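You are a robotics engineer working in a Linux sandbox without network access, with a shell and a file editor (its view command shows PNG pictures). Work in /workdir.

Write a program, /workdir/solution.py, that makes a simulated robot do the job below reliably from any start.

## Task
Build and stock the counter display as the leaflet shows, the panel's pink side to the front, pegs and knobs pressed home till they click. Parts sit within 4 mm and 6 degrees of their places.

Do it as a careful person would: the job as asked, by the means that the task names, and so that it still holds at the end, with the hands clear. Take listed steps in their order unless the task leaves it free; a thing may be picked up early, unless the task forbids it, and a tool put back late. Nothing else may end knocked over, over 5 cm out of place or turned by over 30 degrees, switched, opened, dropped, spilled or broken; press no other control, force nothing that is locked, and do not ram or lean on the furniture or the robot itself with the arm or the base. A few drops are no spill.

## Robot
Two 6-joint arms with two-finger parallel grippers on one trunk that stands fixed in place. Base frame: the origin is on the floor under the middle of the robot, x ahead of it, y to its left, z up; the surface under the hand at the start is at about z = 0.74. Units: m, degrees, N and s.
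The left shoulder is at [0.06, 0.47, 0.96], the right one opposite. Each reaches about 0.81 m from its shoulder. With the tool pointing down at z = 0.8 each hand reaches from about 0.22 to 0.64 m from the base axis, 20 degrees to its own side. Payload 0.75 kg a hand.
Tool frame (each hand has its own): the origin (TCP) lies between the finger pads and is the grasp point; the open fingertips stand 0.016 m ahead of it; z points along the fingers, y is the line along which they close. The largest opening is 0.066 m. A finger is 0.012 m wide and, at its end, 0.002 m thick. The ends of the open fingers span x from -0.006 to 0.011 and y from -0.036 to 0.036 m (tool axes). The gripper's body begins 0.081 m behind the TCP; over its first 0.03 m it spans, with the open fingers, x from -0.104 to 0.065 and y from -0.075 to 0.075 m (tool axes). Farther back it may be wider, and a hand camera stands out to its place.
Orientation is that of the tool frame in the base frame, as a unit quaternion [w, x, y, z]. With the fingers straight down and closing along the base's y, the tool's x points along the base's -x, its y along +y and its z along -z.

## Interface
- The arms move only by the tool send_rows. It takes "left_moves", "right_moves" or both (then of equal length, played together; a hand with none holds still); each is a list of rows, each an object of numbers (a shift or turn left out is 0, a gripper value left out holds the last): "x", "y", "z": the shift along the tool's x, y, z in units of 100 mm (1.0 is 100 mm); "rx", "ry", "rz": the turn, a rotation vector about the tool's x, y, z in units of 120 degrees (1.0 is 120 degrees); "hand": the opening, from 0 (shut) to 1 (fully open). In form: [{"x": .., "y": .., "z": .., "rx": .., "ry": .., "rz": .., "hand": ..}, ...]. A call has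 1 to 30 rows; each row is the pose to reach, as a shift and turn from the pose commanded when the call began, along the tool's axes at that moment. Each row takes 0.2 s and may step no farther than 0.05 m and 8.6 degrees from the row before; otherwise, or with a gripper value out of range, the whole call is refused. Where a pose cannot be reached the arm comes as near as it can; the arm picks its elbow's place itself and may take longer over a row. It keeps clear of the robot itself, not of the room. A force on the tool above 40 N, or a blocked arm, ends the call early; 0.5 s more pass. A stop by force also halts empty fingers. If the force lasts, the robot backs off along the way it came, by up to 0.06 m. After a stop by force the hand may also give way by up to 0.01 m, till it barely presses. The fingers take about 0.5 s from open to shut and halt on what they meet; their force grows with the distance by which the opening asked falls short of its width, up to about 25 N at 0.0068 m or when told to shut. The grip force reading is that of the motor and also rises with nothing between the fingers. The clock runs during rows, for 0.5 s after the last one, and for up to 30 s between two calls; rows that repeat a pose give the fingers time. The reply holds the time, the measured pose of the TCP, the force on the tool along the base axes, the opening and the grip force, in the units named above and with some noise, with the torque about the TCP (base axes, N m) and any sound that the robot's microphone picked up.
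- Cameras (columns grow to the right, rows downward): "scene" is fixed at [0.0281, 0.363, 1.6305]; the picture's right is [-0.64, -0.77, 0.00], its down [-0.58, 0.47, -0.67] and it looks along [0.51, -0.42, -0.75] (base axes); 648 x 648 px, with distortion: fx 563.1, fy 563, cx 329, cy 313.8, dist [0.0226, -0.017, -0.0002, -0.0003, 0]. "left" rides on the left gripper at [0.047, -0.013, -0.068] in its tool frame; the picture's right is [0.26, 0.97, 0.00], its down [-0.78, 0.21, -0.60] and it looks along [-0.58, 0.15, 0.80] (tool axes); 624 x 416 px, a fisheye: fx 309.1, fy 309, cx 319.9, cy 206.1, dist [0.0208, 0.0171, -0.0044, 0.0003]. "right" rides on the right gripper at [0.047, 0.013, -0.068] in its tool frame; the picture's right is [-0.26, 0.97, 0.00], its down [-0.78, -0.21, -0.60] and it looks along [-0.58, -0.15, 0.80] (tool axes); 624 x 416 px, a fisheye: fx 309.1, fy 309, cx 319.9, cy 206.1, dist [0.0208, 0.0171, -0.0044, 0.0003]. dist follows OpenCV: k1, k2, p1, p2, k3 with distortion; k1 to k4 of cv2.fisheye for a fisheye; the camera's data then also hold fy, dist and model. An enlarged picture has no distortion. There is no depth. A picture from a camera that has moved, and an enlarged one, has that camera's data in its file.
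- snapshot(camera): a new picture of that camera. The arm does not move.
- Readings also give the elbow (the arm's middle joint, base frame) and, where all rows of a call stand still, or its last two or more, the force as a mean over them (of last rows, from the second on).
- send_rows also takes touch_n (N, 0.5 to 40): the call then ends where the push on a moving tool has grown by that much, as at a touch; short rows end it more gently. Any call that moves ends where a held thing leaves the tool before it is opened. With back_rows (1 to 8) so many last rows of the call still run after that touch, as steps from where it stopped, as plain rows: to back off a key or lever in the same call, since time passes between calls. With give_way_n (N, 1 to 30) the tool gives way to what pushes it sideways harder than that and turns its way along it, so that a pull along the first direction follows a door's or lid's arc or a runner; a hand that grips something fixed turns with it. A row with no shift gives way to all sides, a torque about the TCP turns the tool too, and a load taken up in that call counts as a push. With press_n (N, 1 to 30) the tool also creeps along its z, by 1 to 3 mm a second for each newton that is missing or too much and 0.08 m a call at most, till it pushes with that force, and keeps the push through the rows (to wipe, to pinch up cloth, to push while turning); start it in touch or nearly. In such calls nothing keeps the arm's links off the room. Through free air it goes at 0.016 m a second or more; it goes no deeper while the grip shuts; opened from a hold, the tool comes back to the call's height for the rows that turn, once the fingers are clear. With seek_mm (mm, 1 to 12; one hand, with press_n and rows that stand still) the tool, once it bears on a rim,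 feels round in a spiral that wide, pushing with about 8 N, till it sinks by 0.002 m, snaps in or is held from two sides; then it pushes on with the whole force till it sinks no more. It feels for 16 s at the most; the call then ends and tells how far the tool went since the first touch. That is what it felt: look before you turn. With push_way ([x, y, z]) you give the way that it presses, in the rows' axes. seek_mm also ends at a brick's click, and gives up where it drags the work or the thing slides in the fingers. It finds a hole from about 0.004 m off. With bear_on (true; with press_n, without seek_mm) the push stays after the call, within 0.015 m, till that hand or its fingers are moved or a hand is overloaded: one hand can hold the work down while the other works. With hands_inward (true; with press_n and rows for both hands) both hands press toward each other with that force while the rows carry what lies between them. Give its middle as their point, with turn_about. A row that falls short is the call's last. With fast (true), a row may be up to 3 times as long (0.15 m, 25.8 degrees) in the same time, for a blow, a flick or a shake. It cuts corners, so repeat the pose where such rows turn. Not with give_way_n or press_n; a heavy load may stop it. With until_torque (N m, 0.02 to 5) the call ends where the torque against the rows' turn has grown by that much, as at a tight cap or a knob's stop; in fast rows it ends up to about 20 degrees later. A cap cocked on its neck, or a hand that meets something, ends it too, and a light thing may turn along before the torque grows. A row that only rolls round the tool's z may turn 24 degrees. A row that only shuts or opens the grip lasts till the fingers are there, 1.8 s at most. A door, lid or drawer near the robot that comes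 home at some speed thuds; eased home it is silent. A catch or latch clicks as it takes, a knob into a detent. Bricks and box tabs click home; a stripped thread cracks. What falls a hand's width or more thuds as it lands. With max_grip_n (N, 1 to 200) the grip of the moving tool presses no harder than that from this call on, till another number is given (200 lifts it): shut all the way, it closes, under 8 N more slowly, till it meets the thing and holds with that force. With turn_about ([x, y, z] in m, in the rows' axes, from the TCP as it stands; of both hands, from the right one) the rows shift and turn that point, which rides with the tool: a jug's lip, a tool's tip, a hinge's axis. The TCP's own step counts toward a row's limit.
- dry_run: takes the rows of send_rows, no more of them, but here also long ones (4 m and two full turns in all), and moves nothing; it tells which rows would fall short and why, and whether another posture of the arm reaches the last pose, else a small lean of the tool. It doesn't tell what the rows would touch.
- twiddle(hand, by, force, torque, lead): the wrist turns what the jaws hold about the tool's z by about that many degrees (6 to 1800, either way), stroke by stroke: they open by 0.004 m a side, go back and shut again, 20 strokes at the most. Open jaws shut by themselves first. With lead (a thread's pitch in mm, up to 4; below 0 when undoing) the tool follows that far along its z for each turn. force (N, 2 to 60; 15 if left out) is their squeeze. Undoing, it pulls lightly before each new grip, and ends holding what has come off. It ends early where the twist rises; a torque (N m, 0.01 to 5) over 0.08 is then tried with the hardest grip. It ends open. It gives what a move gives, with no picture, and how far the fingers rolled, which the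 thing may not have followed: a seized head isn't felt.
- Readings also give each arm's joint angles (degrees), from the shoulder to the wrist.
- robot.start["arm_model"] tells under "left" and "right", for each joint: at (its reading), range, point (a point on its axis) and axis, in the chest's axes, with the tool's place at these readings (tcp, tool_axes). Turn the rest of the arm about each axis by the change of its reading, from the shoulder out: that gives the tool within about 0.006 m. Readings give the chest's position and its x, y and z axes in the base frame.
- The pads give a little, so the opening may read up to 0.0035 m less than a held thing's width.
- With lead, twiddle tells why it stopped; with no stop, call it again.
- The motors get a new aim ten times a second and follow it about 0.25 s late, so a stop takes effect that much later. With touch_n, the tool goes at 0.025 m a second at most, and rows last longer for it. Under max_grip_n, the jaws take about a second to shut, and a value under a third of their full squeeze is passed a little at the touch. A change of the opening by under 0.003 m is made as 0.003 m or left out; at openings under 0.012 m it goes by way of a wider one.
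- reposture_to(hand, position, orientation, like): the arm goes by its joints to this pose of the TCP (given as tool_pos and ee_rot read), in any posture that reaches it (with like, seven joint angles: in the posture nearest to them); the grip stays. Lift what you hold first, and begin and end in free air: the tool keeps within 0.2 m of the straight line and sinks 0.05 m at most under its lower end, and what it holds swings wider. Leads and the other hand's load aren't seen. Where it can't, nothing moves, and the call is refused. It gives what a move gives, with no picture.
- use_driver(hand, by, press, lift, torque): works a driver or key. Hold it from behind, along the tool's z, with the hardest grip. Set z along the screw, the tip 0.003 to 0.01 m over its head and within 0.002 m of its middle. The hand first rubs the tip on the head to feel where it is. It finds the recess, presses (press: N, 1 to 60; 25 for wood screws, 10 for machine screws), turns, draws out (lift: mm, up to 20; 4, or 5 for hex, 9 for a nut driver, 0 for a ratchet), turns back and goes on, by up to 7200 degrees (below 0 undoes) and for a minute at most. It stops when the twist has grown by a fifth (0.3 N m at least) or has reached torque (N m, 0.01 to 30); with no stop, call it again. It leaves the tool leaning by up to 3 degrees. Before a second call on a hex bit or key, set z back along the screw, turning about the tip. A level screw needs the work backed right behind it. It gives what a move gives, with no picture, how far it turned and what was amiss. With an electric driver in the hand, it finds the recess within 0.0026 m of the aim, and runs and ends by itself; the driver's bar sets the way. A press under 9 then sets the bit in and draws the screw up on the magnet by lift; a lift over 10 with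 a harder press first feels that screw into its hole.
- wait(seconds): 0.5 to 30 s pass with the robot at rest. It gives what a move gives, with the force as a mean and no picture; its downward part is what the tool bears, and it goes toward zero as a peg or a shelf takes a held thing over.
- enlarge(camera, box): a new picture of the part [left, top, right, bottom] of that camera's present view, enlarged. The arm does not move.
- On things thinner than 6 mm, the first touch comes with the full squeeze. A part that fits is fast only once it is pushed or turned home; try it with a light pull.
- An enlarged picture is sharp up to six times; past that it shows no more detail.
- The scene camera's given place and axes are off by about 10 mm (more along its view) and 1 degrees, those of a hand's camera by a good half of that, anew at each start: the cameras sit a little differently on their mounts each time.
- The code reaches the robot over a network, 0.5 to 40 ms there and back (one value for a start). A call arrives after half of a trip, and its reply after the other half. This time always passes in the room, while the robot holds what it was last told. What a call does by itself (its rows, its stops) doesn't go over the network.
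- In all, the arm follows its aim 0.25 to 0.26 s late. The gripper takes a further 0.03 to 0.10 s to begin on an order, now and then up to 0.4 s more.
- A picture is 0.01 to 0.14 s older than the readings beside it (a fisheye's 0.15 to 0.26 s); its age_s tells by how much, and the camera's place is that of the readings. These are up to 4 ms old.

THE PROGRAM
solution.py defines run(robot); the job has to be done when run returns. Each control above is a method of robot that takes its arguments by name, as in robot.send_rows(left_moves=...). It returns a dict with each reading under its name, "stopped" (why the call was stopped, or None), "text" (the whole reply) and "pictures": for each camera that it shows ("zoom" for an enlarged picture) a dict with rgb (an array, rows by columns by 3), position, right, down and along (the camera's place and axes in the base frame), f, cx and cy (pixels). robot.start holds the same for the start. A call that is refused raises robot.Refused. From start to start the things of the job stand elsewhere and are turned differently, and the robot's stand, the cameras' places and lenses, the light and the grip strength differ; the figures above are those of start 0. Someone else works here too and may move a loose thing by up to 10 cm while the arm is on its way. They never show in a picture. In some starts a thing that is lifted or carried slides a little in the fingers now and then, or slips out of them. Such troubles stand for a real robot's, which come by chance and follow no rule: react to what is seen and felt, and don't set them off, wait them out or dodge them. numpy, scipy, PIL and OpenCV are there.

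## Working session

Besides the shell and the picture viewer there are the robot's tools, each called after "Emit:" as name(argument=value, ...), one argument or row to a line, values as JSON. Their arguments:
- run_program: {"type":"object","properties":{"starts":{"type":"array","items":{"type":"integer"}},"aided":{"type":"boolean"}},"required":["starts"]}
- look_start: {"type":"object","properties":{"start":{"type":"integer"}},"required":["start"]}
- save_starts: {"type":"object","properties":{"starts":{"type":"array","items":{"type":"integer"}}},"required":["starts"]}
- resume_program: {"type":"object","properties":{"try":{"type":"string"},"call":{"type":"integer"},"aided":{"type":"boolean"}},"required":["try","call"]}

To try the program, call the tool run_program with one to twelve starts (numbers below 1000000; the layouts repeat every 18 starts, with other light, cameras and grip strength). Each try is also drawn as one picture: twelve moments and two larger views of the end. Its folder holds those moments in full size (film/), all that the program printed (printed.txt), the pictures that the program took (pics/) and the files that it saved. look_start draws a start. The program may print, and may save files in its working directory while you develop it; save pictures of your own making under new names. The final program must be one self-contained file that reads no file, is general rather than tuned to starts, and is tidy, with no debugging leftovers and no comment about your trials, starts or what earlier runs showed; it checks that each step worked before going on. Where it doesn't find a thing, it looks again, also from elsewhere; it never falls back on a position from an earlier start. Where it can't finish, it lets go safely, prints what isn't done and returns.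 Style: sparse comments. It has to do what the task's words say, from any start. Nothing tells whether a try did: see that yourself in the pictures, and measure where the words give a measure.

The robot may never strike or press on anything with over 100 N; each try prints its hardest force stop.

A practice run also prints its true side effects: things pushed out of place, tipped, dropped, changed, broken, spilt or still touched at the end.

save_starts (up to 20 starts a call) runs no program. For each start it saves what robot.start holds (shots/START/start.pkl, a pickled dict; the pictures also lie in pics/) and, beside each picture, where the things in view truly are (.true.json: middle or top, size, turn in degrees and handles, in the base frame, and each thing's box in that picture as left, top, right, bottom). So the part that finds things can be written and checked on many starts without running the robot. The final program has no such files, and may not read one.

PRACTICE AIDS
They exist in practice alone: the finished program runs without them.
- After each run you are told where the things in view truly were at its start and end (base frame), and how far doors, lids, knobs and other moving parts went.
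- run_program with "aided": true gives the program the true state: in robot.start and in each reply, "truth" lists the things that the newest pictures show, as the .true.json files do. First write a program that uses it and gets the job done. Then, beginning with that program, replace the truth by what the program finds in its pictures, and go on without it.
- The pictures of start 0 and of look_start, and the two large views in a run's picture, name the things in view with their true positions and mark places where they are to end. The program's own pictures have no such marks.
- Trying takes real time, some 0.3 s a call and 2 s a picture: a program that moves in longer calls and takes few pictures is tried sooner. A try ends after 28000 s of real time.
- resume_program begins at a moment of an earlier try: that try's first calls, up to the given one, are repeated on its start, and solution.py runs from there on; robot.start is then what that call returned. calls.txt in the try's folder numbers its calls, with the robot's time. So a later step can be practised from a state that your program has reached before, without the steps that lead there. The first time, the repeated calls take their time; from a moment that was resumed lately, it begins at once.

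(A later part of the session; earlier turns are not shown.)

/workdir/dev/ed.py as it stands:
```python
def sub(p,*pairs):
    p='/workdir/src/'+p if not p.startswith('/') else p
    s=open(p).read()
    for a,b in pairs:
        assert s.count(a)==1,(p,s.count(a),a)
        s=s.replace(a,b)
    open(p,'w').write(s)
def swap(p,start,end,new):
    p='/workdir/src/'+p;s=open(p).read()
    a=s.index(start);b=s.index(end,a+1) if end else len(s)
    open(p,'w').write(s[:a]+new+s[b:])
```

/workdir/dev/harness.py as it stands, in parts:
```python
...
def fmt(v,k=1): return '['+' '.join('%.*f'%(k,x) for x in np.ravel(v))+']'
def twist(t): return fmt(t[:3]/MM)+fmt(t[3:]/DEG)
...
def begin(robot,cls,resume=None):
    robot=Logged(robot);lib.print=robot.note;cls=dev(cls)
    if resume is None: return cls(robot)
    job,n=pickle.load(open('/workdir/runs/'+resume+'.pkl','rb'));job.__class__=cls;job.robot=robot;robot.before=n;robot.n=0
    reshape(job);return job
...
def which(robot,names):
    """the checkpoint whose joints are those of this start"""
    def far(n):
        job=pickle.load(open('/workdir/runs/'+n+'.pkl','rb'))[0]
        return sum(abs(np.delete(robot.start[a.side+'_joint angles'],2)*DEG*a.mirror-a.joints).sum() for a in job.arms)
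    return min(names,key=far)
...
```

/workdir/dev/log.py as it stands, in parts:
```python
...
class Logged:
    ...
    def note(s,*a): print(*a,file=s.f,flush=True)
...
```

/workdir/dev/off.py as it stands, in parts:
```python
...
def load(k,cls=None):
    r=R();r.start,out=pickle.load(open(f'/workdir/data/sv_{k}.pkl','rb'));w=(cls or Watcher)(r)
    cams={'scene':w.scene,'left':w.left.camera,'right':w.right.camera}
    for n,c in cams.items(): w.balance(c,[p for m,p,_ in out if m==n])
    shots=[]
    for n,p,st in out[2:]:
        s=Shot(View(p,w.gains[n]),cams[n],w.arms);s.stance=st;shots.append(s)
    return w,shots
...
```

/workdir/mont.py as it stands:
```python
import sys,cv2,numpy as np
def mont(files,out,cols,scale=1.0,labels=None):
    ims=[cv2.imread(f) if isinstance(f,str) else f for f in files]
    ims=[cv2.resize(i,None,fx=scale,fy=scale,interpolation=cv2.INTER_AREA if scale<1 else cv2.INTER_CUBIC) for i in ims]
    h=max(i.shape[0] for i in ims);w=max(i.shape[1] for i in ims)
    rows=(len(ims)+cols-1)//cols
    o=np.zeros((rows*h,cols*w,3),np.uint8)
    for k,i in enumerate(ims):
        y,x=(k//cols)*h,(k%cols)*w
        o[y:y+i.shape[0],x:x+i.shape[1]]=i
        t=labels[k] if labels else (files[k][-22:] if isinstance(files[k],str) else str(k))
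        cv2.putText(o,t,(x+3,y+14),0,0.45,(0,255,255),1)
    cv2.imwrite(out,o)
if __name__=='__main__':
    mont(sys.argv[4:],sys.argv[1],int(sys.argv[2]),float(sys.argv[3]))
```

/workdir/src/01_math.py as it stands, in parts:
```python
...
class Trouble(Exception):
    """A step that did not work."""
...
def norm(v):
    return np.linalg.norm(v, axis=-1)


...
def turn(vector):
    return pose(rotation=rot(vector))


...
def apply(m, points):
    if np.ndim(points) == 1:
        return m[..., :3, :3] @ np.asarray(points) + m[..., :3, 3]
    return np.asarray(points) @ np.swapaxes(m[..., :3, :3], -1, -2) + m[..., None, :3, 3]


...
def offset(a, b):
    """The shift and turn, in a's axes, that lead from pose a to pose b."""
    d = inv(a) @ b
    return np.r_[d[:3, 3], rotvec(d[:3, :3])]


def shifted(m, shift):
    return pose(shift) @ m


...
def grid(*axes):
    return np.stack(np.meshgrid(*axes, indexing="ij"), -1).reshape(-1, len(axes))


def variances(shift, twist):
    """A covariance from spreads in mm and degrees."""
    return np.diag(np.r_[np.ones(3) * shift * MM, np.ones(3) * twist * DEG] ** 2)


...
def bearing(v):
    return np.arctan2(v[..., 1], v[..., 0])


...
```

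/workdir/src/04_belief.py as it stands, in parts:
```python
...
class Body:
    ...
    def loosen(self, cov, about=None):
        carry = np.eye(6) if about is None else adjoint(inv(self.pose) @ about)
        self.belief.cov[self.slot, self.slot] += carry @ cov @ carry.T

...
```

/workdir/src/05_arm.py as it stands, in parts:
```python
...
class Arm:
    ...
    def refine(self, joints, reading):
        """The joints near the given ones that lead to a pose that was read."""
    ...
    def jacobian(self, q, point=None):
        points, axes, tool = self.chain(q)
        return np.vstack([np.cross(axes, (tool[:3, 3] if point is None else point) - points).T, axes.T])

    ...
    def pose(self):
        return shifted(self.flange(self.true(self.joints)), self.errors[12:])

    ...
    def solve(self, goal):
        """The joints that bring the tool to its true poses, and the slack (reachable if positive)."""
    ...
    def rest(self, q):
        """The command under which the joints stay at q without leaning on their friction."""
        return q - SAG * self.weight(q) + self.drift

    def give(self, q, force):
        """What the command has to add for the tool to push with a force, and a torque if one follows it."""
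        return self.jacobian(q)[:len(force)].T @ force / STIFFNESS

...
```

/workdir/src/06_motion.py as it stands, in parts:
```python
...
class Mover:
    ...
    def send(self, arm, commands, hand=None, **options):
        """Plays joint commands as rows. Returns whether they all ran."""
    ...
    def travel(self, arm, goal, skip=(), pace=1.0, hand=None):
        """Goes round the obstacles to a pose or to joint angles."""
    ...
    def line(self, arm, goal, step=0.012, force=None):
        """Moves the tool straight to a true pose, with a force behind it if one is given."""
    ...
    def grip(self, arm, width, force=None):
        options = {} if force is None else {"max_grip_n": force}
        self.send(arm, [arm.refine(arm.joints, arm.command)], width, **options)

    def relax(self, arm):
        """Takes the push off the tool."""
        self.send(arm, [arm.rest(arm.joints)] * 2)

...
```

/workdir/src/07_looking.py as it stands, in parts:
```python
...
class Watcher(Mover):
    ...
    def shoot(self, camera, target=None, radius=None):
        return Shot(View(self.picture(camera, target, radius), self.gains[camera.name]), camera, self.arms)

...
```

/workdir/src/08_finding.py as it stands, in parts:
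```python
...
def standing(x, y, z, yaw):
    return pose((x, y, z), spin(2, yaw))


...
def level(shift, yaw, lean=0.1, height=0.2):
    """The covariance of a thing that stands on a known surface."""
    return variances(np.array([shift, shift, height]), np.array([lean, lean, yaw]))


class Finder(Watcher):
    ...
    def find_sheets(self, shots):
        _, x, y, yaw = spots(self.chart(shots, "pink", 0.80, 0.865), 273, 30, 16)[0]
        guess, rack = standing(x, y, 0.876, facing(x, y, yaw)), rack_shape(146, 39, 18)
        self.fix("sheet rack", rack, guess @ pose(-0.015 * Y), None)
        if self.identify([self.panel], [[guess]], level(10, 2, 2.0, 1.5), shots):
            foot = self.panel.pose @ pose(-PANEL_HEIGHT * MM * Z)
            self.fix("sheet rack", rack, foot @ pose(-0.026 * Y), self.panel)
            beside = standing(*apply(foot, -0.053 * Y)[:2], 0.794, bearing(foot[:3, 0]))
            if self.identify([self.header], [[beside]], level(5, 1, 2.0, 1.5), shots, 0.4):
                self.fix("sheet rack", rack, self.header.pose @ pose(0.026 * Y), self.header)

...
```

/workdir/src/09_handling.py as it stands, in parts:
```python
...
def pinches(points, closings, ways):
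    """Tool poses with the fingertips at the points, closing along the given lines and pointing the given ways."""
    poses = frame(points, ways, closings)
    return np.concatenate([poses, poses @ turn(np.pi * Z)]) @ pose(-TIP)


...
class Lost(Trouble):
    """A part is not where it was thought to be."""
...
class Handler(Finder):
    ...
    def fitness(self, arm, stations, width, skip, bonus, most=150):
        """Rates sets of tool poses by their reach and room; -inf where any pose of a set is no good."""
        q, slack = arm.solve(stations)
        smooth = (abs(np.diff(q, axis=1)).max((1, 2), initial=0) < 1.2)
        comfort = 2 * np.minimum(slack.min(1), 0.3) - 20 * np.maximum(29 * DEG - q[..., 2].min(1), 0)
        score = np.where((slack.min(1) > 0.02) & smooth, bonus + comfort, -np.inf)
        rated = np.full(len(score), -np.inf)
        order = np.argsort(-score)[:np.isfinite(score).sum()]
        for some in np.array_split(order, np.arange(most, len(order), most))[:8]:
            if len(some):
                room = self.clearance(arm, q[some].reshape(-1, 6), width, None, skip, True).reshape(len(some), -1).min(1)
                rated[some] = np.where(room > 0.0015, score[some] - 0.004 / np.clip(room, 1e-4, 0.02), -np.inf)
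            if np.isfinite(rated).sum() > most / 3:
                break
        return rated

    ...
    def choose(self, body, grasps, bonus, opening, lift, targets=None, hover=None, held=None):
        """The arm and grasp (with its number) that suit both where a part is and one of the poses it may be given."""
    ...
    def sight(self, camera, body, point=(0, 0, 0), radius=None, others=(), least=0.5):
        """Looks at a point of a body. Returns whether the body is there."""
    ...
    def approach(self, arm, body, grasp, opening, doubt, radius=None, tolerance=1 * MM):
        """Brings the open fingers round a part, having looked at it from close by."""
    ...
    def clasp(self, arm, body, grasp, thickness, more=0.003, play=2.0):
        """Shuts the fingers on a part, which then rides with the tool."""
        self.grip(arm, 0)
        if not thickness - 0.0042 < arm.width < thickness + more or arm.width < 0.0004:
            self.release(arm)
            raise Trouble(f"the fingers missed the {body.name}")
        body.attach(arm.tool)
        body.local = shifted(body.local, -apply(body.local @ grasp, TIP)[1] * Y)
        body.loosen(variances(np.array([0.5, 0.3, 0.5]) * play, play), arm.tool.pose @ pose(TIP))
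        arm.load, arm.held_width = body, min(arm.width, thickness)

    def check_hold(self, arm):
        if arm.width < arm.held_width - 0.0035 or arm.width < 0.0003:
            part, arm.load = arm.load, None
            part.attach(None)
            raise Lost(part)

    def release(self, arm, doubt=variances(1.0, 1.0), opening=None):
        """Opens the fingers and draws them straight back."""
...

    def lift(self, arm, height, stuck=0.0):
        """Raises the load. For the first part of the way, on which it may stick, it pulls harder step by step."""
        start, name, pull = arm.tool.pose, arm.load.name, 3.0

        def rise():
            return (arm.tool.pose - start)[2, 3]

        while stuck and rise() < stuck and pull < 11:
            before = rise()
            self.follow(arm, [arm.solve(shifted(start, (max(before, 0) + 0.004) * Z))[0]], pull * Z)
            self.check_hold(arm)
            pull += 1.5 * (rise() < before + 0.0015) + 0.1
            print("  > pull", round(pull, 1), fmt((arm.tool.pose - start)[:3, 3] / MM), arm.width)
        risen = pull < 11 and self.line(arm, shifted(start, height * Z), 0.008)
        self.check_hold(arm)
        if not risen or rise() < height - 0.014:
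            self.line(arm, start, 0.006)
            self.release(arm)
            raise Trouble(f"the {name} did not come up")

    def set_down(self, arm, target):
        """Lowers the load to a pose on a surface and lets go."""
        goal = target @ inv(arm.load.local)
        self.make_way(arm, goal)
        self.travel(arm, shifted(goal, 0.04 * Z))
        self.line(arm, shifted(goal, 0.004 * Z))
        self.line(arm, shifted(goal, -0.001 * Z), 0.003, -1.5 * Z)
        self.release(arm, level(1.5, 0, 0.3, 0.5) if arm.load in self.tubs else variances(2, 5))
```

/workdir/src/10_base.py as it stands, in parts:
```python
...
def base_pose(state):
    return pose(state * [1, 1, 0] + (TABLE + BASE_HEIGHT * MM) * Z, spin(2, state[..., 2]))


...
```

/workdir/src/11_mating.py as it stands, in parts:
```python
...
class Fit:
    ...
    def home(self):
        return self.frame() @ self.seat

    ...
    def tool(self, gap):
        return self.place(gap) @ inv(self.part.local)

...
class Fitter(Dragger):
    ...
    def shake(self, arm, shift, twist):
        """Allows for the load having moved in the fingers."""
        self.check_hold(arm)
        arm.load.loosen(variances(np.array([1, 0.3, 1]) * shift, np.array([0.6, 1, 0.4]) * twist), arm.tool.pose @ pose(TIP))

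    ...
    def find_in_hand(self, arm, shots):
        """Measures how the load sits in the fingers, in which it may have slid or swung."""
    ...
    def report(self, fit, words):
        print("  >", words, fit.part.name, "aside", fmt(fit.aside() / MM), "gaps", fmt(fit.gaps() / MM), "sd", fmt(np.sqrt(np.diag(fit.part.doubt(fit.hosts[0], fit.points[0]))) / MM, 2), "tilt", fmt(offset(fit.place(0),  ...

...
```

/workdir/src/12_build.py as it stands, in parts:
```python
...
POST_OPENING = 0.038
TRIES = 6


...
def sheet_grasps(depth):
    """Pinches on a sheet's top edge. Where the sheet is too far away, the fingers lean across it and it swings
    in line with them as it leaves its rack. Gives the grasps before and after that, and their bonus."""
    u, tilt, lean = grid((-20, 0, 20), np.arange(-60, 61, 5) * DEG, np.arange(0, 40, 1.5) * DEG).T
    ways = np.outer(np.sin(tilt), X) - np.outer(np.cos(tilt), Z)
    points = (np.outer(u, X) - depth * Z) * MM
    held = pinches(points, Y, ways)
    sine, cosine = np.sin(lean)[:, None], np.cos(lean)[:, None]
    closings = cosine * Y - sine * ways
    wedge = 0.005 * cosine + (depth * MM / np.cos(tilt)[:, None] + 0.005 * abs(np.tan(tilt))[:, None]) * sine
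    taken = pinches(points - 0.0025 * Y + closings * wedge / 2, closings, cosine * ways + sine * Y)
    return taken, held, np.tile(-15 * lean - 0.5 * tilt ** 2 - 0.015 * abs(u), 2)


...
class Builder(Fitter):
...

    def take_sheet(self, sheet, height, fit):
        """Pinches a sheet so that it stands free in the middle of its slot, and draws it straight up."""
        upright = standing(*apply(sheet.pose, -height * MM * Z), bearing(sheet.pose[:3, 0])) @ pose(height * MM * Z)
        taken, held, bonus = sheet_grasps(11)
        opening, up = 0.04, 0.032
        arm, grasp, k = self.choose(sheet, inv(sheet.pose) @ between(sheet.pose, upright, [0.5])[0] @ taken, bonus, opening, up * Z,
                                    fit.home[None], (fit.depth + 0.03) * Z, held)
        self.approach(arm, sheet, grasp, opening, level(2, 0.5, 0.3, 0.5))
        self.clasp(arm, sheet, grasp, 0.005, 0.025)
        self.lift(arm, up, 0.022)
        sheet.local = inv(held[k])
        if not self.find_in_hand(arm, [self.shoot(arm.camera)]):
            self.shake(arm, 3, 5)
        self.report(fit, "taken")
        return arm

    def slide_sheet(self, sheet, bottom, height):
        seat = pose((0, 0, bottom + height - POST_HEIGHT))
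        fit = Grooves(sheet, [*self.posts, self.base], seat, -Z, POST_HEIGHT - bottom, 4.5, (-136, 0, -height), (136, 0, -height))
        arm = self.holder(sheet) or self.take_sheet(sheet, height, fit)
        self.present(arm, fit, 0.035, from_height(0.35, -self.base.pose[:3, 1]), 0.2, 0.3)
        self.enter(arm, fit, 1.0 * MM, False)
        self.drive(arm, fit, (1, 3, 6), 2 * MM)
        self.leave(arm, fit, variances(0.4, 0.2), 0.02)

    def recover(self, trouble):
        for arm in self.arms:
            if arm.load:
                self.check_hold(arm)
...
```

```bash
cd /workdir; for s in 2 5 7 8 10 16; do echo == $s; ./lg 035_start$s | sed -n '/CHECKPOINT/,$p' | cut -c1-150 | head -34; done; ls runs | grep 035
```

```text
== 2
CHECKPOINT survey 25
GRASP panel left [-22.8 4.7 -8.7] z [0.62 0.47 -0.62] x [0.70 0.01 0.71] -7.82
#26 {'left': 28} [0.7269, 0.2732, 0.9066] F[7.0, -0.2, -0.9] w0.0401 g0.1 head pan, tilt: [-6.9, 52.1]
   see 0027_000_l panel 0.63 196 [1.7 0.2 2.6][-0.1 0.3 0.3]
#28 {'left': 6} [0.7363, 0.2571, 0.8922] F[-26.4, 3.2, 1.3] w0.0401 g0.1 head pan, tilt: [-6.9, 52.1]
   see 0029_001_l panel 0.56 179 [0.5 -0.1 0.4][-0.0 0.1 -0.0]
#30 {'left': 7} [0.7465, 0.2423, 0.8779] F[-28.9, 3.8, 2.9] w0.0401 g0.0 head pan, tilt: [-6.9, 52.1]
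#31 {'left': 2} [0.7461, 0.2404, 0.8777] F[-4.1, 2.6, 2.7] w0.0401 g0.1 head pan, tilt: [-6.9, 52.1]
#32 {'left': 1} [0.7451, 0.2398, 0.8777] F[-10.09, 3.42, 4.68] w0.0177 g33.3 head pan, tilt: [-6.9, 52.1]
#33 {'left': 2} [0.7428, 0.2392, 0.8882] F[25.4, -3.0, -7.5] w0.0099 g32.8 head pan, tilt: [-6.9, 52.1]
  > pull 3.1 [-2.4 -0.6 10.4] 0.0099
#34 {'left': 2} [0.7433, 0.2376, 0.8962] F[-32.1, 4.8, 1.4] w0.0099 g32.9 head pan, tilt: [-6.9, 52.1]
  > pull 3.2 [-1.7 -1.9 18.4] 0.0099
#35 {'left': 2} [0.7436, 0.2373, 0.9024] F[-24.0, 4.4, 0.5] w0.0099 g33.4 head pan, tilt: [-6.9, 52.1]
  > pull 3.3 [-1.3 -1.9 24.5] 0.0099
#36 {'left': 5} [0.7451, 0.2408, 0.9127] F[-6.6, 0.1, -7.4] w0.0041 g32.3 head pan, tilt: [-6.9, 52.1]
   see 0037_002_l panel 0.87 99 [0.5 1.9 -2.4][-0.5 1.4 1.2]
   see 0037_002_l panel 0.75 136 [1.4 1.0 -8.1][-7.3 7.8 1.2]
   see 0037_002_l panel 0.82 154 [0.4 0.4 -3.5][-7.3 3.7 1.1]
#39 {'left': 21} [0.4114, 0.0208, 1.1399] F[5.5, -5.4, 2.8] w0.0041 g32.8 head pan, tilt: [-6.9, 52.1]
== 5
CHECKPOINT survey 25
GRASP panel left [-22.7 5.8 -8.7] z [0.67 0.47 -0.57] x [0.64 0.01 0.77] -7.92
#26 {'left': 26} [0.7243, 0.2655, 0.9018] F[13.4, -1.0, -0.3] w0.04 g0.1
   see 0027_000_l panel 0.90 321 [0.2 -1.0 -0.2][-0.5 0.6 0.4]
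#28 {'left': 6} [0.7325, 0.2496, 0.8867] F[-2.6, 1.4, 3.5] w0.04 g0.0
   see 0029_001_l panel 0.84 296 [0.2 -0.5 -0.2][-0.0 0.1 -0.1]
#30 {'left': 7} [0.7431, 0.2347, 0.8731] F[-31.1, 5.3, 3.1] w0.04 g0.0
#31 {'left': 1} [0.7443, 0.2331, 0.8808] F[-16.96, 3.28, 6.65] w0.0114 g31.8
#32 {'left': 3} [0.7467, 0.2321, 0.9002] F[4.6, -0.8, -0.6] w0.0 g25.2 stopped in row 3 (left hand): the held thing left the tool; the commanded pose 
the panel is not where it was
GRASP panel left [-23.1 6.6 -8.6] z [0.66 0.49 -0.57] x [0.64 0.01 0.77] -8.25
#33 reposture_to {'hand': 'left'} [0.7465, 0.2321, 0.9002] F[-13.3, 1.6, -2.3] w0.0 g25.0
#34 {'left': 7} [0.7265, 0.2642, 0.9176] F[8.6, -0.9, -0.8] w0.04 g0.1
   see 0035_002_l panel 0.76 318 [3.8 1.5 -0.5][-3.6 1.0 0.3]
#36 {'left': 6} [0.7389, 0.2451, 0.9083] F[-30.4, 4.2, 0.2] w0.04 g0.2
   see 0037_003_l panel 0.39 170 [0.1 2.4 -1.8][-0.5 0.0 0.0]
the panel is not where it was
== 7
CHECKPOINT survey 25
GRASP panel left [-22.6 4.7 -8.2] z [0.60 0.52 -0.61] x [0.71 0.00 0.71] -8.61
#26 {'left': 27} [0.725, 0.2673, 0.9042] F[-16.2, 1.4, -2.3] w0.0402 g0.1
   see 0027_000_l panel 0.86 271 [2.9 -2.5 0.1][-0.1 0.5 0.3]
#28 {'left': 6} [0.7353, 0.2516, 0.8911] F[-14.1, 3.0, 4.4] w0.0402 g0.1
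   see 0029_001_l panel 0.83 269 [-0.4 0.9 -0.1][0.1 0.2 0.1]
#30 {'left': 7} [0.7469, 0.2385, 0.8771] F[-32.2, 5.9, 2.8] w0.0402 g0.0
#31 {'left': 1} [0.7468, 0.238, 0.8773] F[-8.66, 3.72, 5.11] w0.0168 g33.2
#32 {'left': 2} [0.7497, 0.2363, 0.8947] F[-17.8, 2.8, -1.0] w0.0 g25.3 stopped in row 2 (left hand): the held thing left the tool; the commanded pose
the panel is not where it was
GRASP panel left [-23.1 6.2 -8.3] z [0.65 0.51 -0.56] x [0.64 0.01 0.77] -8.66
#33 reposture_to {'hand': 'left'} [0.7497, 0.2363, 0.8959] F[3.7, -0.8, 0.1] w0.0 g26.4
#34 {'left': 11} [0.7282, 0.2674, 0.9178] F[20.0, -1.2, -0.8] w0.0402 g0.0
   see 0035_002_l panel 0.76 251 [0.6 5.9 -1.1][-3.2 1.4 0.8]
#36 {'left': 6} [0.7447, 0.2517, 0.907] F[-32.8, 4.3, 0.5] w0.0402 g0.0
   see 0037_003_l panel 0.60 215 [1.9 2.5 -1.4][-0.8 0.0 -0.2]
#38 {'left': 7} [0.752, 0.2364, 0.8922] F[0.2, 1.4, 3.0] w0.0402 g0.1
#39 {'left': 2} [0.7601, 0.2361, 0.8881] F[-12.4, 2.5, 1.7] w0.0402 g0.2
#40 {'left': 2} [0.7538, 0.2355, 0.8839] F[16.1, -2.3, -6.6] w0.0402 g0.1
#41 {'left': 2} [0.7565, 0.2358, 0.8877] F[-17.9, 2.1, 1.3] w0.0402 g0.0
#42 {'left': 2} [0.7576, 0.2356, 0.8924] F[-17.3, 2.3, 1.6] w0.0402 g0.0
#43 {'left': 2} [0.7578, 0.2355, 0.8935] F[-18.0, 2.4, 1.4] w0.0402 g0.0
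#44 {'left': 1} [0.7576, 0.2354, 0.8927] F[-0.46, 0.14, 1.22] w0.0 g26.2
#45 {'left': 1} [0.7588, 0.2353, 0.8984] F[-4.85, 0.7, 3.4] w0.0398 g0.1
#46 {'left': 8} [0.7354, 0.264, 0.922] F[32.9, -3.9, -3.2] w0.0402 g0.1
the fingers missed the panel
== 8
CHECKPOINT survey 25
GRASP panel left [-23.1 6.0 -8.3] z [0.65 0.52 -0.56] x [0.64 0.01 0.77] -8.73
#26 {'left': 28} [0.722, 0.262, 0.9004] F[14.8, -1.6, -2.0] w0.04 g0.1
   see 0027_000_l panel 0.94 312 [2.1 -1.4 -1.3][0.2 0.3 0.2]
#28 {'left': 6} [0.7314, 0.2448, 0.8852] F[-23.4, 4.0, 3.5] w0.04 g0.0
#29 {'left': 2} [0.7331, 0.2447, 0.8847] F[-25.3, 3.8, 3.0] w0.04 g0.1
#30 {'left': 2} [0.7323, 0.2459, 0.8811] F[15.8, -3.5, -4.6] w0.04 g0.0
#31 {'left': 2} [0.7315, 0.2443, 0.8819] F[14.6, -2.4, -7.0] w0.04 g0.1
   see 0032_001_l panel 0.92 266 [1.4 0.2 -0.0][0.1 -0.0 -0.1]
#33 {'left': 7} [0.7443, 0.2301, 0.872] F[-26.4, 4.4, 4.1] w0.04 g0.0
#34 {'left': 2} [0.7442, 0.2296, 0.8706] F[-26.1, 2.8, 3.8] w0.04 g0.1
#35 {'left': 1} [0.7458, 0.2291, 0.8775] F[-14.75, 2.66, 6.62] w0.0122 g33.0
#36 {'left': 3} [0.7471, 0.2289, 0.891] F[-5.2, -0.6, 1.9] w0.0 g25.6 stopped in row 3 (left hand): the held thing left the tool; the commanded pose i
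the panel is not where it was
GRASP panel left [-23.1 7.1 -8.1] z [0.64 0.53 -0.55] x [0.65 0.02 0.76] -9.07
#37 reposture_to {'hand': 'left'} [0.7471, 0.2287, 0.8912] F[0.7, 0.0, -1.8] w0.0 g25.9
#38 {'left': 7} [0.7232, 0.2589, 0.9073] F[19.8, -2.4, -2.2] w0.04 g0.0
   see 0039_002_l panel 0.64 166 [5.0 3.1 -0.5][-3.4 1.6 0.7]
#40 {'left': 6} [0.741, 0.2417, 0.9024] F[-27.6, 4.8, 1.7] w0.04 g0.0
#41 {'left': 2} [0.7383, 0.2406, 0.8948] F[-17.8, 3.1, 2.7] w0.04 g0.0
#42 {'left': 2} [0.7399, 0.2403, 0.8992] F[-27.8, 4.5, 1.4] w0.04 g0.1
   see 0043_003_l panel 0.49 165 [-0.8 4.3 -0.6][-1.2 -0.0 -0.1]
the panel is not where it was
== 10
CHECKPOINT survey 25
GRASP panel left [-22.5 5.3 -8.7] z [0.62 0.47 -0.63] x [0.71 0.01 0.71] -7.89
#26 {'left': 27} [0.7194, 0.2621, 0.9024] F[-17.5, 1.0, -2.3] w0.0402 g0.1
   see 0027_000_l panel 0.91 299 [0.8 -0.7 1.3][0.4 0.0 0.1]
#28 {'left': 6} [0.7303, 0.2472, 0.8877] F[-30.5, 4.2, 1.1] w0.0402 g0.1
   see 0029_001_l panel 0.96 335 [-0.0 -0.1 -0.1][0.0 0.1 0.0]
#30 {'left': 7} [0.7405, 0.2334, 0.8738] F[-32.9, 6.5, 2.6] w0.0402 g0.0
#31 {'left': 1} [0.7405, 0.2325, 0.8745] F[-12.77, 3.31, 4.26] w0.0137 g32.6
#32 {'left': 2} [0.7392, 0.2314, 0.8799] F[-8.7, 1.5, -8.9] w0.0101 g31.8
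  > pull 3.1 [-1.3 -1.1 5.4] 0.0101
#33 {'left': 2} [0.7401, 0.2301, 0.8832] F[23.5, -3.7, -8.5] w0.0101 g32.0
  > pull 3.2 [-0.4 -2.4 8.7] 0.0101
#34 {'left': 2} [0.7396, 0.2301, 0.8831] F[6.2, -0.1, 0.4] w0.0097 g32.1  stopped in row 2 (left hand): the force on the tool passed its limit at 40 N
  > pull 4.8 [-0.9 -2.4 8.6] 0.0097
#35 {'left': 2} [0.738, 0.2308, 0.8823] F[-0.5, -0.5, -9.6] w0.0094 g32.3 
  > pull 6.4 [-2.5 -1.7 7.8] 0.0094
#36 {'left': 2} [0.7389, 0.2313, 0.8833] F[7.6, -1.3, -10.7] w0.0094 g31.9 
  > pull 8.0 [-1.6 -1.2 8.8] 0.0094
#37 {'left': 2} [0.745, 0.2311, 0.9089] F[-10.3, 1.4, -1.3] w0.0 g24.5  stopped in row 2 (left hand): the held thing left the tool; the commanded pose
the panel is not where it was
GRASP panel left [-22.5 9.4 -8.7] z [0.76 0.46 -0.46] x [0.51 0.02 0.86] -8.05
#38 reposture_to {'hand': 'left'} [0.7452, 0.2315, 0.9103] F[21.5, -3.0, 0.5] w0.0 g24.9 
#39 {'left': 8} [0.7259, 0.266, 0.9223] F[3.0, -0.9, -2.0] w0.0402 g0.0 
   see 0040_002_l panel 0.45 202 [1.1 -1.2 -2.8][-3.7 4.2 0.3]
the panel is not where it was
== 16
CHECKPOINT survey 25
GRASP panel left [-22.4 4.9 -8.8] z [0.68 0.45 -0.58] x [0.64 0.00 0.77] -7.54
#26 {'left': 25} [0.7204, 0.3095, 0.8913] F[-5.6, 0.4, -1.3] w0.04 g0.0
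   see 0027_000_l panel 0.82 263 [4.6 -0.3 0.8][-0.2 0.7 0.4]
#28 {'left': 6} [0.7297, 0.2894, 0.8789] F[-23.2, 3.1, 3.3] w0.04 g0.0
   see 0029_001_l panel 0.83 287 [0.0 -0.4 -0.2][0.1 0.2 -0.1]
#30 {'left': 7} [0.7396, 0.275, 0.8651] F[-31.8, 2.3, 3.0] w0.04 g0.1
#31 {'left': 1} [0.7382, 0.2744, 0.8669] F[-28.76, 4.44, 4.82] w0.0158 g32.7
#32 {'left': 2} [0.7383, 0.2732, 0.8745] F[2.3, 0.4, -8.4] w0.0096 g33.3
  > pull 3.1 [-0.0 -1.4 7.7] 0.0096
#33 {'left': 2} [0.737, 0.2732, 0.8746] F[4.0, -0.6, -0.4] w0.0095 g33.4  stopped in row 2 (left hand): the force on the tool passed its limit at 40 N
  > pull 4.7 [-1.3 -1.4 7.7] 0.0095
#34 {'left': 2} [0.7366, 0.2727, 0.8758] F[3.2, -1.8, -10.6] w0.0092 g32.8 
  > pull 6.3 [-1.7 -1.8 9.0] 0.0092
#35 {'left': 2} [0.7367, 0.2722, 0.8769] F[7.2, -2.0, -11.2] w0.009 g33.4 
  > pull 7.9 [-1.6 -2.3 10.1] 0.009
#36 {'left': 2} [0.7375, 0.2731, 0.8783] F[-5.0, 1.9, -0.8] w0.0085 g33.1  stopped in row 2 (left hand): the force on the tool passed its limit at 40 
  > pull 9.5 [-0.8 -1.4 11.5] 0.0085
#37 {'left': 3} [0.7432, 0.2732, 0.9034] F[-3.7, 0.6, -0.5] w0.0 g25.9  stopped in row 3 (left hand): the held thing left the tool; the commanded pose
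the panel is not where it was
GRASP panel left [-22.5 7.4 -8.7] z [0.72 0.47 -0.52] x [0.58 0.02 0.82] -7.9
#38 reposture_to {'hand': 'left'} [0.7434, 0.2732, 0.9046] F[-11.6, 1.3, -2.1] w0.0 g25.6 
#39 {'left': 11} [0.723, 0.3055, 0.92] F[4.7, 0.0, -2.9] w0.04 g0.1 
   see 0040_002_l panel 0.37 169 [2.5 -12.4 0.2][2.1 2.6 0.1]
the panel is not where it was
035_start10
035_start16
035_start2
035_start5
035_start7
035_start8
```

```bash
cd /workdir; cat > solution.py <<'E'
import sys; sys.path.insert(0,'/workdir/dev')
from harness import *
def run(robot):
    print([t for t in robot.start.get('truth',[]) if 'panel' in str(t)])
    p=robot.enlarge(camera='scene',box=[60,240,280,460]);print([t for t in p.get('truth',[]) if 'panel' in str(t)])
    p=robot.enlarge(camera='scene',box=[100,260,210,370])
    p=robot.snapshot(camera='left')
E
```

```text
(no output)
```

Emit:
resume_program(
  try="035_start10",
  call=35,
  aided=true,
)

```text
start 10: the program ran to its end; ended at 69 s after 3 calls; force stops 1, the hardest at 40 N; side effects: show panel is still touched; picture: runs/036_start10/film.png
truly, at the start (base frame, m): display base middle [0.531, -0.116, 0.757], turned 85.0 degrees; grooved post middle [0.555, 0.28, 0.854], turned -180.0 degrees; grooved post middle [0.555, 0.21, 0.854], turned -180.0 degrees; pink peg panel middle [0.746, 0.2, 0.81], turned -90.0 degrees; header sign middle [0.695, 0.2, 0.769], turned -90.0 degrees; red hair tie card middle [0.625, -0.442, 0.784], turned -90.0 degrees; yellow hair tie card middle [0.565, -0.358, 0.784], turned -90.0 degrees; blue hair tie card middle [0.625, -0.358, 0.784], turned -90.0 degrees; purple hair tie card middle [0.565, -0.442, 0.784], turned -90.0 degrees; black elastics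 tub middle [0.36, -0.265, 0.761], turned -139.0 degrees; orange elastics tub middle [0.381, -0.408, 0.761], turned 151.0 degrees; green elastics tub middle [0.398, 0.005, 0.761], turned 162.0 degrees; pink post knob middle [0.46, 0.248, 0.76], turned -90.0 degrees; pink post knob middle [0.327, 0.016, 0.752], turned -31.0 degrees; display peg middle [0.466, -0.331, 0.761], turned -90.0 degrees; display peg middle [0.466, -0.377, 0.761], turned -90.0 degrees
truly, at the end (base frame, m): display base middle [0.531, -0.116, 0.757], turned 85.0 degrees; grooved post middle [0.555, 0.28, 0.854], turned -180.0 degrees; grooved post middle [0.555, 0.21, 0.854], turned -180.0 degrees; pink peg panel middle [0.747, 0.199, 0.813], turned -90.0 degrees; header sign middle [0.695, 0.2, 0.769], turned -90.0 degrees; red hair tie card middle [0.625, -0.442, 0.784], turned -90.0 degrees; yellow hair tie card middle [0.565, -0.358, 0.784], turned -90.0 degrees; blue hair tie card middle [0.625, -0.358, 0.784], turned -90.0 degrees; purple hair tie card middle [0.565, -0.442, 0.784], turned -90.0 degrees; black elastics tub middle [0.36, -0.265, 0.761], turned -139.0 degrees; orange elastics tub middle [0.381, -0.408, 0.761], turned 151.0 degrees; green elastics tub middle [0.398, 0.005, 0.761], turned 162.0 degrees; pink post knob middle [0.46, 0.248, 0.76], turned -90.0 degrees; pink post knob middle [0.327, 0.016, 0.752], turned -31.0 degrees; display peg middle [0.466, -0.331, 0.761], turned -90.0 degrees; display peg middle [0.466, -0.377, 0.761], turned -90.0 degrees
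[{'name': 'pink peg panel', 'centre': [0.747, 0.199, 0.813], 'size': [0.273, 0.132, 0.005], 'yaw': -90.0, 'tilt': 92, 'foot_top_z': [0.746, 0.879]}]
[{'name': 'pink peg panel', 'centre': [0.747, 0.199, 0.813], 'size': [0.273, 0.132, 0.005], 'yaw': -90.0, 'tilt': 92, 'foot_top_z': [0.746, 0.879]}]
```

```bash
cd /workdir; ls runs/036*/pics | tail; python3 mont.py v/a.png 3 0.9 $(ls runs/036*/pics/*.png | tail -3)
```

```text
045_zoom.json
045_zoom.png
046_zoom.json
046_zoom.png
047_left.json
047_left.png
```

View /workdir/v/a.png

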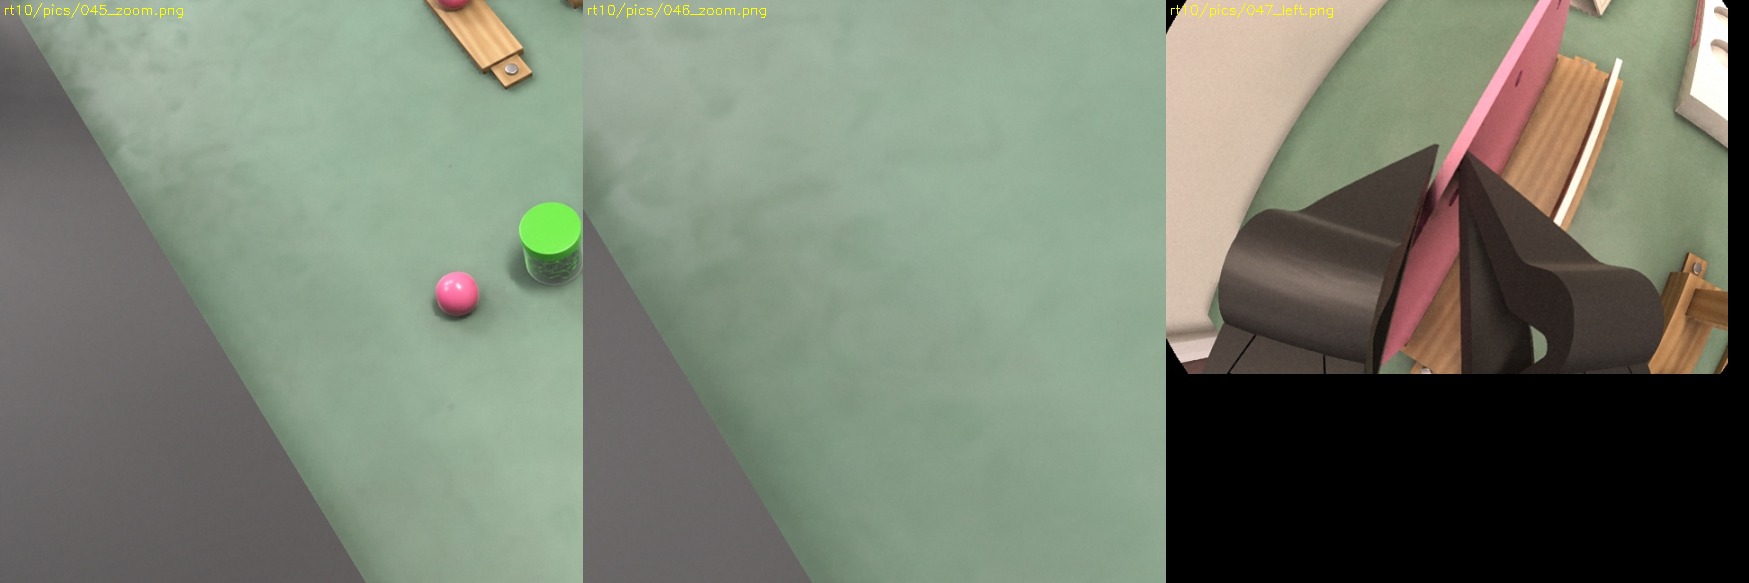

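```bash
cd /workdir; cat > solution.py <<'E'
import sys; sys.path.insert(0,'/workdir/dev')
from harness import *
def run(robot):
    w=begin(robot,Builder,'035_start10/survey');arm=w.left;sheet=w.panel;note=w.robot.note
    def truth():
        p=w.robot.snapshot(camera='left');t=[t for t in p.get('truth',[]) if 'panel' in str(t)]
        return (t[0]['centre'],t[0]['tilt'],t[0]['foot_top_z']) if t else None
    foot0=None
    for u,tilt,depth,pre,force,shut in ((-20,40,11,9,200,0),(-20,40,11,4,200,1),(-20,40,11,4,10,1),(-20,25,11,4,200,1),(-20,40,11,0,200,1)):
        foot=standing(*apply(sheet.pose,-.132*Z),bearing(sheet.pose[:3,0]))
        upright=foot@turn(pre*DEG*X)@pose(.132*Z)
        lean=np.arange(0,45,.25)*DEG;t=tilt*DEG
        way=np.sin(t)*X-np.cos(t)*Z;s,c=np.sin(lean)[:,None],np.cos(lean)[:,None]
        cl=c*Y-s*way;wedge=.005*c+(depth*MM/np.cos(t)+.005*np.tan(t))*s
        G=pinches((u*X-depth*Z)*MM-.0025*Y+cl*wedge/2,cl,c*way+s*Y)
        q,sl=arm.solve(upright@G)
        ok=np.flatnonzero((q[:,2]>29*DEG)&(sl>0)&(G[:,0,0]<0))
        k=ok[(ok%len(lean)).argmin()];grasp=inv(sheet.pose)@upright@G[k]
        print('TRY',u,tilt,depth,pre,force,'lean',lean[k%len(lean)]/DEG,'q',fmt(q[k]/DEG,0),'wedge',wedge[k%len(lean)],'panel lean',sheet.pose[0,2]/DEG)
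        try: w.approach(arm,sheet,grasp,.05,level(1,.3,.3,.5))
        except Trouble as e: print(e);break
        print('miss',twist(offset(sheet.pose@grasp,arm.tool.pose)))
        if not shut:
            w.grip(arm,0,4);print('  light',arm.width,truth())
        else:
            before=arm.tool.pose
            w.grip(arm,0,force);start=arm.tool.pose;print('  shut',arm.width,fmt((start-before)[:3,3]/MM),truth())
            c0=arm.refine(arm.joints,arm.command);J=arm.jacobian(arm.joints);r0=arm.rest(arm.joints)
            for k in range(1,16):
                rise=(arm.tool.pose-start)[2,3];qq=arm.solve(shifted(start,max(rise,0)*Z))[0]
                f=4+k
                ok=w.send(arm,[arm.rest(qq)+arm.give(qq,f*Z)]*2)
                d=(arm.tool.pose-start)[:3,3];print('  f',f,ok,'moved',fmt(d/MM),'w',arm.width,'F',arm.force,truth() if d[2]>.004 else '')
                if d[2]>.012 or arm.width<.003 or not ok: break
            w.line(arm,start,.004);w.relax(arm)
        arm.opening=.05;w.release(arm);w.grip(arm,.05,200)
        foot=sheet.pose@pose(-.132*Z);sheet.loosen(variances(np.array([2,.5,.1]),np.array([5,0,0])),foot)
        w.sight(arm.camera,sheet);print('  after',truth())
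E
```

```text
(no output)
```

Emit:
resume_program(
  try="035_start10",
  call=25,
  aided=true,
)

```text
start 10: the program ran to its end; ended at 145 s after 98 calls; force stops 0; side effects: none; picture: runs/037_start10/film.png
truly, at the start (base frame, m): display base middle [0.531, -0.116, 0.757], turned 85.0 degrees; grooved post middle [0.555, 0.28, 0.854], turned -180.0 degrees; grooved post middle [0.555, 0.21, 0.854], turned -180.0 degrees; pink peg panel middle [0.746, 0.2, 0.81], turned -90.0 degrees; header sign middle [0.695, 0.2, 0.769], turned -90.0 degrees; red hair tie card middle [0.625, -0.442, 0.784], turned -90.0 degrees; yellow hair tie card middle [0.565, -0.358, 0.784], turned -90.0 degrees; blue hair tie card middle [0.625, -0.358, 0.784], turned -90.0 degrees; purple hair tie card middle [0.565, -0.442, 0.784], turned -90.0 degrees; black elastics tub middle [0.36, -0.265, 0.761], turned -139.0 degrees; orange elastics tub middle [0.381, -0.408, 0.761], turned 151.0 degrees; green elastics tub middle [0.398, 0.005, 0.761], turned 162.0 degrees; pink post knob middle [0.46, 0.248, 0.76], turned -90.0 degrees; pink post knob middle [0.327, 0.016, 0.752], turned -31.0 degrees; display peg middle [0.466, -0.331, 0.761], turned -90.0 degrees; display peg middle [0.466, -0.377, 0.761], turned -90.0 degrees
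truly, at the end (base frame, m): display base middle [0.531, -0.116, 0.757], turned 85.0 degrees; grooved post middle [0.555, 0.28, 0.854], turned -180.0 degrees; grooved post middle [0.555, 0.21, 0.854], turned -180.0 degrees; pink peg panel middle [0.749, 0.198, 0.81], turned -90.0 degrees; header sign middle [0.695, 0.2, 0.769], turned -90.0 degrees; red hair tie card middle [0.625, -0.442, 0.784], turned -90.0 degrees; yellow hair tie card middle [0.565, -0.358, 0.784], turned -90.0 degrees; blue hair tie card middle [0.625, -0.358, 0.784], turned -90.0 degrees; purple hair tie card middle [0.565, -0.442, 0.784], turned -90.0 degrees; black elastics tub middle [0.36, -0.265, 0.761], turned -139.0 degrees; orange elastics tub middle [0.381, -0.408, 0.761], turned 151.0 degrees; green elastics tub middle [0.398, 0.005, 0.761], turned 162.0 degrees; pink post knob middle [0.46, 0.248, 0.76], turned -90.0 degrees; pink post knob middle [0.327, 0.016, 0.752], turned -31.0 degrees; display peg middle [0.466, -0.331, 0.761], turned -90.0 degrees; display peg middle [0.466, -0.377, 0.761], turned -90.0 degrees
TRY -20 40 11 9 200 lean 16.75 q [12 65 30 39 55 -89] wedge [0.0101] panel lean -1.438523364803016
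miss [-0.1 -0.6 -0.4][-0.0 -0.1 -0.1]
  light 0.016 ([0.742, 0.2, 0.81], 97, [0.744, 0.876])
  after ([0.743, 0.2, 0.81], 96, [0.744, 0.876])
TRY -20 40 11 4 200 lean 23.5 q [12 65 30 37 52 -84] wedge [0.012] panel lean -4.222626669663801
miss [0.7 -0.4 -0.1][0.1 0.3 0.2]
  shut 0.0101 [0.3 -0.7 0.1] ([0.744, 0.2, 0.81], 95, [0.744, 0.876])
  f 5 True moved [-0.8 -4.0 10.1] w 0.0101 F [11.2 -1.7  0. ] ([0.743, 0.197, 0.819], 95, [0.75, 0.887])
  f 6 True moved [-1.2 -3.3 9.2] w 0.0097 F [-0.7  1.  -7.7] ([0.743, 0.197, 0.818], 96, [0.75, 0.885])
  f 7 True moved [-0.9 -3.7 11.4] w 0.0097 F [25.9 -3.8 -5.1] ([0.743, 0.197, 0.82], 95, [0.752, 0.888])
  f 8 True moved [-1.3 -4.5 15.9] w 0.0097 F [-15.8   2.2  -7.8] ([0.743, 0.196, 0.824], 95, [0.755, 0.893])
  after ([0.743, 0.198, 0.81], 96, [0.744, 0.876])
TRY -20 40 11 4 10 lean 23.25 q [12 65 29 37 52 -84] wedge [0.0119] panel lean -4.266209468734489
miss [-0.6 0.7 -0.3][-0.0 0.0 0.1]
  shut 0.0074 [0.5 -1.5 7.0] ([0.745, 0.197, 0.81], 94, [0.744, 0.876])
  f 5 True moved [0.0 -0.3 0.5] w 0.007 F [-7.3  0.8 -1.5] 
  f 6 False moved [1.4 -1.6 6.6] w 0.0 F [ 5.9 -1.9  0.2] ([0.749, 0.198, 0.81], 90, [0.744, 0.876])
  after ([0.755, 0.198, 0.81], 84, [0.744, 0.876])
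TRY -20 25 11 4 200 lean 27.0 q [17 62 30 15 51 -72] wedge [0.011] panel lean 5.0477783486089045
miss [-0.9 -0.1 0.1][0.0 0.1 -0.1]
  shut 0.0 [1.5 3.1 -3.0] ([0.755, 0.198, 0.81], 84, [0.744, 0.876])
  f 5 True moved [1.4 -0.6 4.8] w 0.0 F [28.1 -8.2 -2. ] ([0.755, 0.198, 0.81], 84, [0.744, 0.876])
  after ([0.743, 0.198, 0.81], 96, [0.744, 0.876])
TRY -20 40 11 0 200 lean 29.500000000000004 q [13 65 29 34 49 -79] wedge [0.0135] panel lean -5.276900536191324
miss [-0.7 0.0 0.1][0.2 -0.1 0.1]
  shut 0.0121 [-0.7 0.2 -1.8] ([0.748, 0.198, 0.81], 91, [0.744, 0.876])
  f 5 True moved [-0.1 -0.7 0.8] w 0.0117 F [-8.1  1.9 -5.5] 
  f 6 True moved [-0.4 -3.5 7.0] w 0.0113 F [14.4 -3.7 -3.1] ([0.748, 0.196, 0.815], 91, [0.745, 0.885])
  f 7 True moved [0.1 -3.0 8.7] w 0.0109 F [36.3 -5.9 -4.7] ([0.748, 0.196, 0.816], 91, [0.747, 0.886])
  f 8 True moved [-0.7 -3.4 10.9] w 0.0105 F [-12.4   2.3  -7.9] ([0.748, 0.196, 0.818], 91, [0.748, 0.888])
  f 9 True moved [-0.3 -4.0 14.0] w 0.0105 F [13.8 -3.3 -7.3] ([0.748, 0.196, 0.82], 91, [0.75, 0.891])
  after ([0.749, 0.198, 0.81], 90, [0.744, 0.876])
```

```bash
cd /workdir/dev; cat > /tmp/e.py <<'E'
from ed import *
swap('09_handling.py','    def lift(self','    def set_down','''    def lift(self, arm, height, stuck=0.0):
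        """Raises the load. For the first part of the way, on which it may stick, it pulls harder step by step."""
        start, name, pull = arm.tool.pose, arm.load.name, 4.0

        def rise():
            return max(0, (arm.tool.pose - start)[2, 3])

        while rise() < stuck and pull < 16:
            before = rise()
            q = arm.solve(shifted(start, before * Z))[0]
            self.send(arm, [arm.rest(q) + arm.give(q, pull * Z)] * 2)
            self.check_hold(arm)
            print("  > pull", round(pull, 1), fmt((arm.tool.pose - start)[:3, 3] / MM), arm.width)
            pull += 1.0 if rise() < before + 0.003 else 0.2
        risen = pull < 16 and self.line(arm, shifted(start, max(height, rise() + 0.005) * Z), 0.008)
        self.check_hold(arm)
        if not risen or rise() < height - 0.014:
            self.line(arm, start, 0.006)
            self.release(arm)
            raise Trouble(f"the {name} did not come up")

''')
sub('09_handling.py',('''        self.grip(arm, 0)
        if not thick''','''        self.send(arm, [arm.rest(arm.joints)], 0)
        if not thick'''),('29 * DEG','33 * DEG'),('- 20 * np.maximum','- 12 * np.maximum'))
swap('12_build.py','    def take_sheet','    def slide_sheet','''    def take_sheet(self, sheet, height, fit):
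        """Tips a sheet towards the robot as far as its slot leaves it free, pinches it and draws it straight up."""
        taken, held, bonus = sheet_grasps(11)
        top, opening, up = pose(height * MM * Z), 0.05, 0.034
        for _ in range(3):
            foot = standing(*apply(sheet.pose, -top[:3, 3]), bearing(sheet.pose[:3, 0]))
            lean = min(offset(foot, sheet.pose)[3] + 0.011 / top[2, 3], SHEET_LEAN)
            near, goal = (foot @ turn(angle * X) @ top for angle in (lean, SHEET_LEAN))
            arm, grasp, k = self.choose(sheet, inv(sheet.pose) @ near @ taken, bonus, opening, up * Z,
                                        fit.home[None], (fit.depth + 0.03) * Z, held)
            self.approach(arm, sheet, grasp, opening, level(2, 0.5, 0.3, 0.5))
            if norm((goal - near)[:3, 3]) < 0.004:
                break
            self.grip(arm, 0.02)
            self.line(arm, shifted(arm.tool.pose, (goal - near)[:3, 3]), 0.006)
            self.release(arm)
            sheet.put(goal, variances(np.array([2, 1, 1]), np.array([3, 0.2, 0.5])), about=foot)
            if not self.sight(arm.camera, sheet):
                raise Lost(sheet)
        self.clasp(arm, sheet, grasp, 0.005, 0.025)
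        self.lift(arm, up, 0.022)
        sheet.local = inv(held[k])
        if not self.find_in_hand(arm, [self.shoot(arm.camera)]):
            self.shake(arm, 3, 5)
        self.report(fit, "taken")
        return arm

''')
sub('12_build.py',('TRIES = 6\n','SHEET_LEAN = 4.5 * DEG\nTRIES = 6\n'),('grid((-20, 0, 20), np.arange(-60, 61, 5)','grid((-20, 0, 20), np.arange(-45, 46, 5)'),('- 0.5 * tilt ** 2 - 0.015 * abs(u)','- 1.5 * tilt ** 2 - 0.01 * abs(u)'))
sub('08_finding.py',('level(10, 2, 2.0, 1.5), shots):','level(10, 2, 3.0, 1.5), shots):'))
E
PYTHONPATH=. python3 /tmp/e.py; cat > ../solution.py <<'E'
import sys; sys.path.insert(0,'/workdir/dev')
from harness import *
def run(robot):
    w=begin(robot,Builder,which(robot,['035_start%d/survey'%k for k in (2,5,7,8,10,16)]));note=w.robot.note
    base=base_pose(WORK);w.base.known=False;w.report=lambda *a:None
    class F: pass
    for sheet,bottom,h in ((w.panel,0,132),(w.header,132,50)):
        f=F();f.home=base@pose(np.array([0,48,bottom+h])*MM);f.depth=.185-bottom*MM
        for k in range(3):
            try:
                w.take_sheet(sheet,h,f);break
            except Trouble as e:
                note(e);print(e)
                try: w.recover(e) if isinstance(e,Lost) else 0
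                except Trouble as e: print('rec',e)
                w.base.known=False
        p=w.robot.snapshot(camera='left');t=[(t['centre'],t['tilt']) for t in p.get('truth',[]) if sheet.name in str(t)]
        print('width',w.left.width,fmt(sheet.position,3),t)
        if not w.left.load: return
        w.travel(w.left,shifted(f.home,(f.depth+.03)*Z)@inv(sheet.local));print(w.left.width)
        if sheet is w.panel:
            w.travel(w.left,shifted(f.home,(.06,-.1,0.06))@inv(sheet.local));w.release(w.left);sheet.known=False
E
cd ..; python3 mont.py v/a.png 2 1.2 runs/035_start2/ov/0027_000_l.jpg runs/035_start2/ov/0029_001_l.jpg
```

```text
(no output)
```

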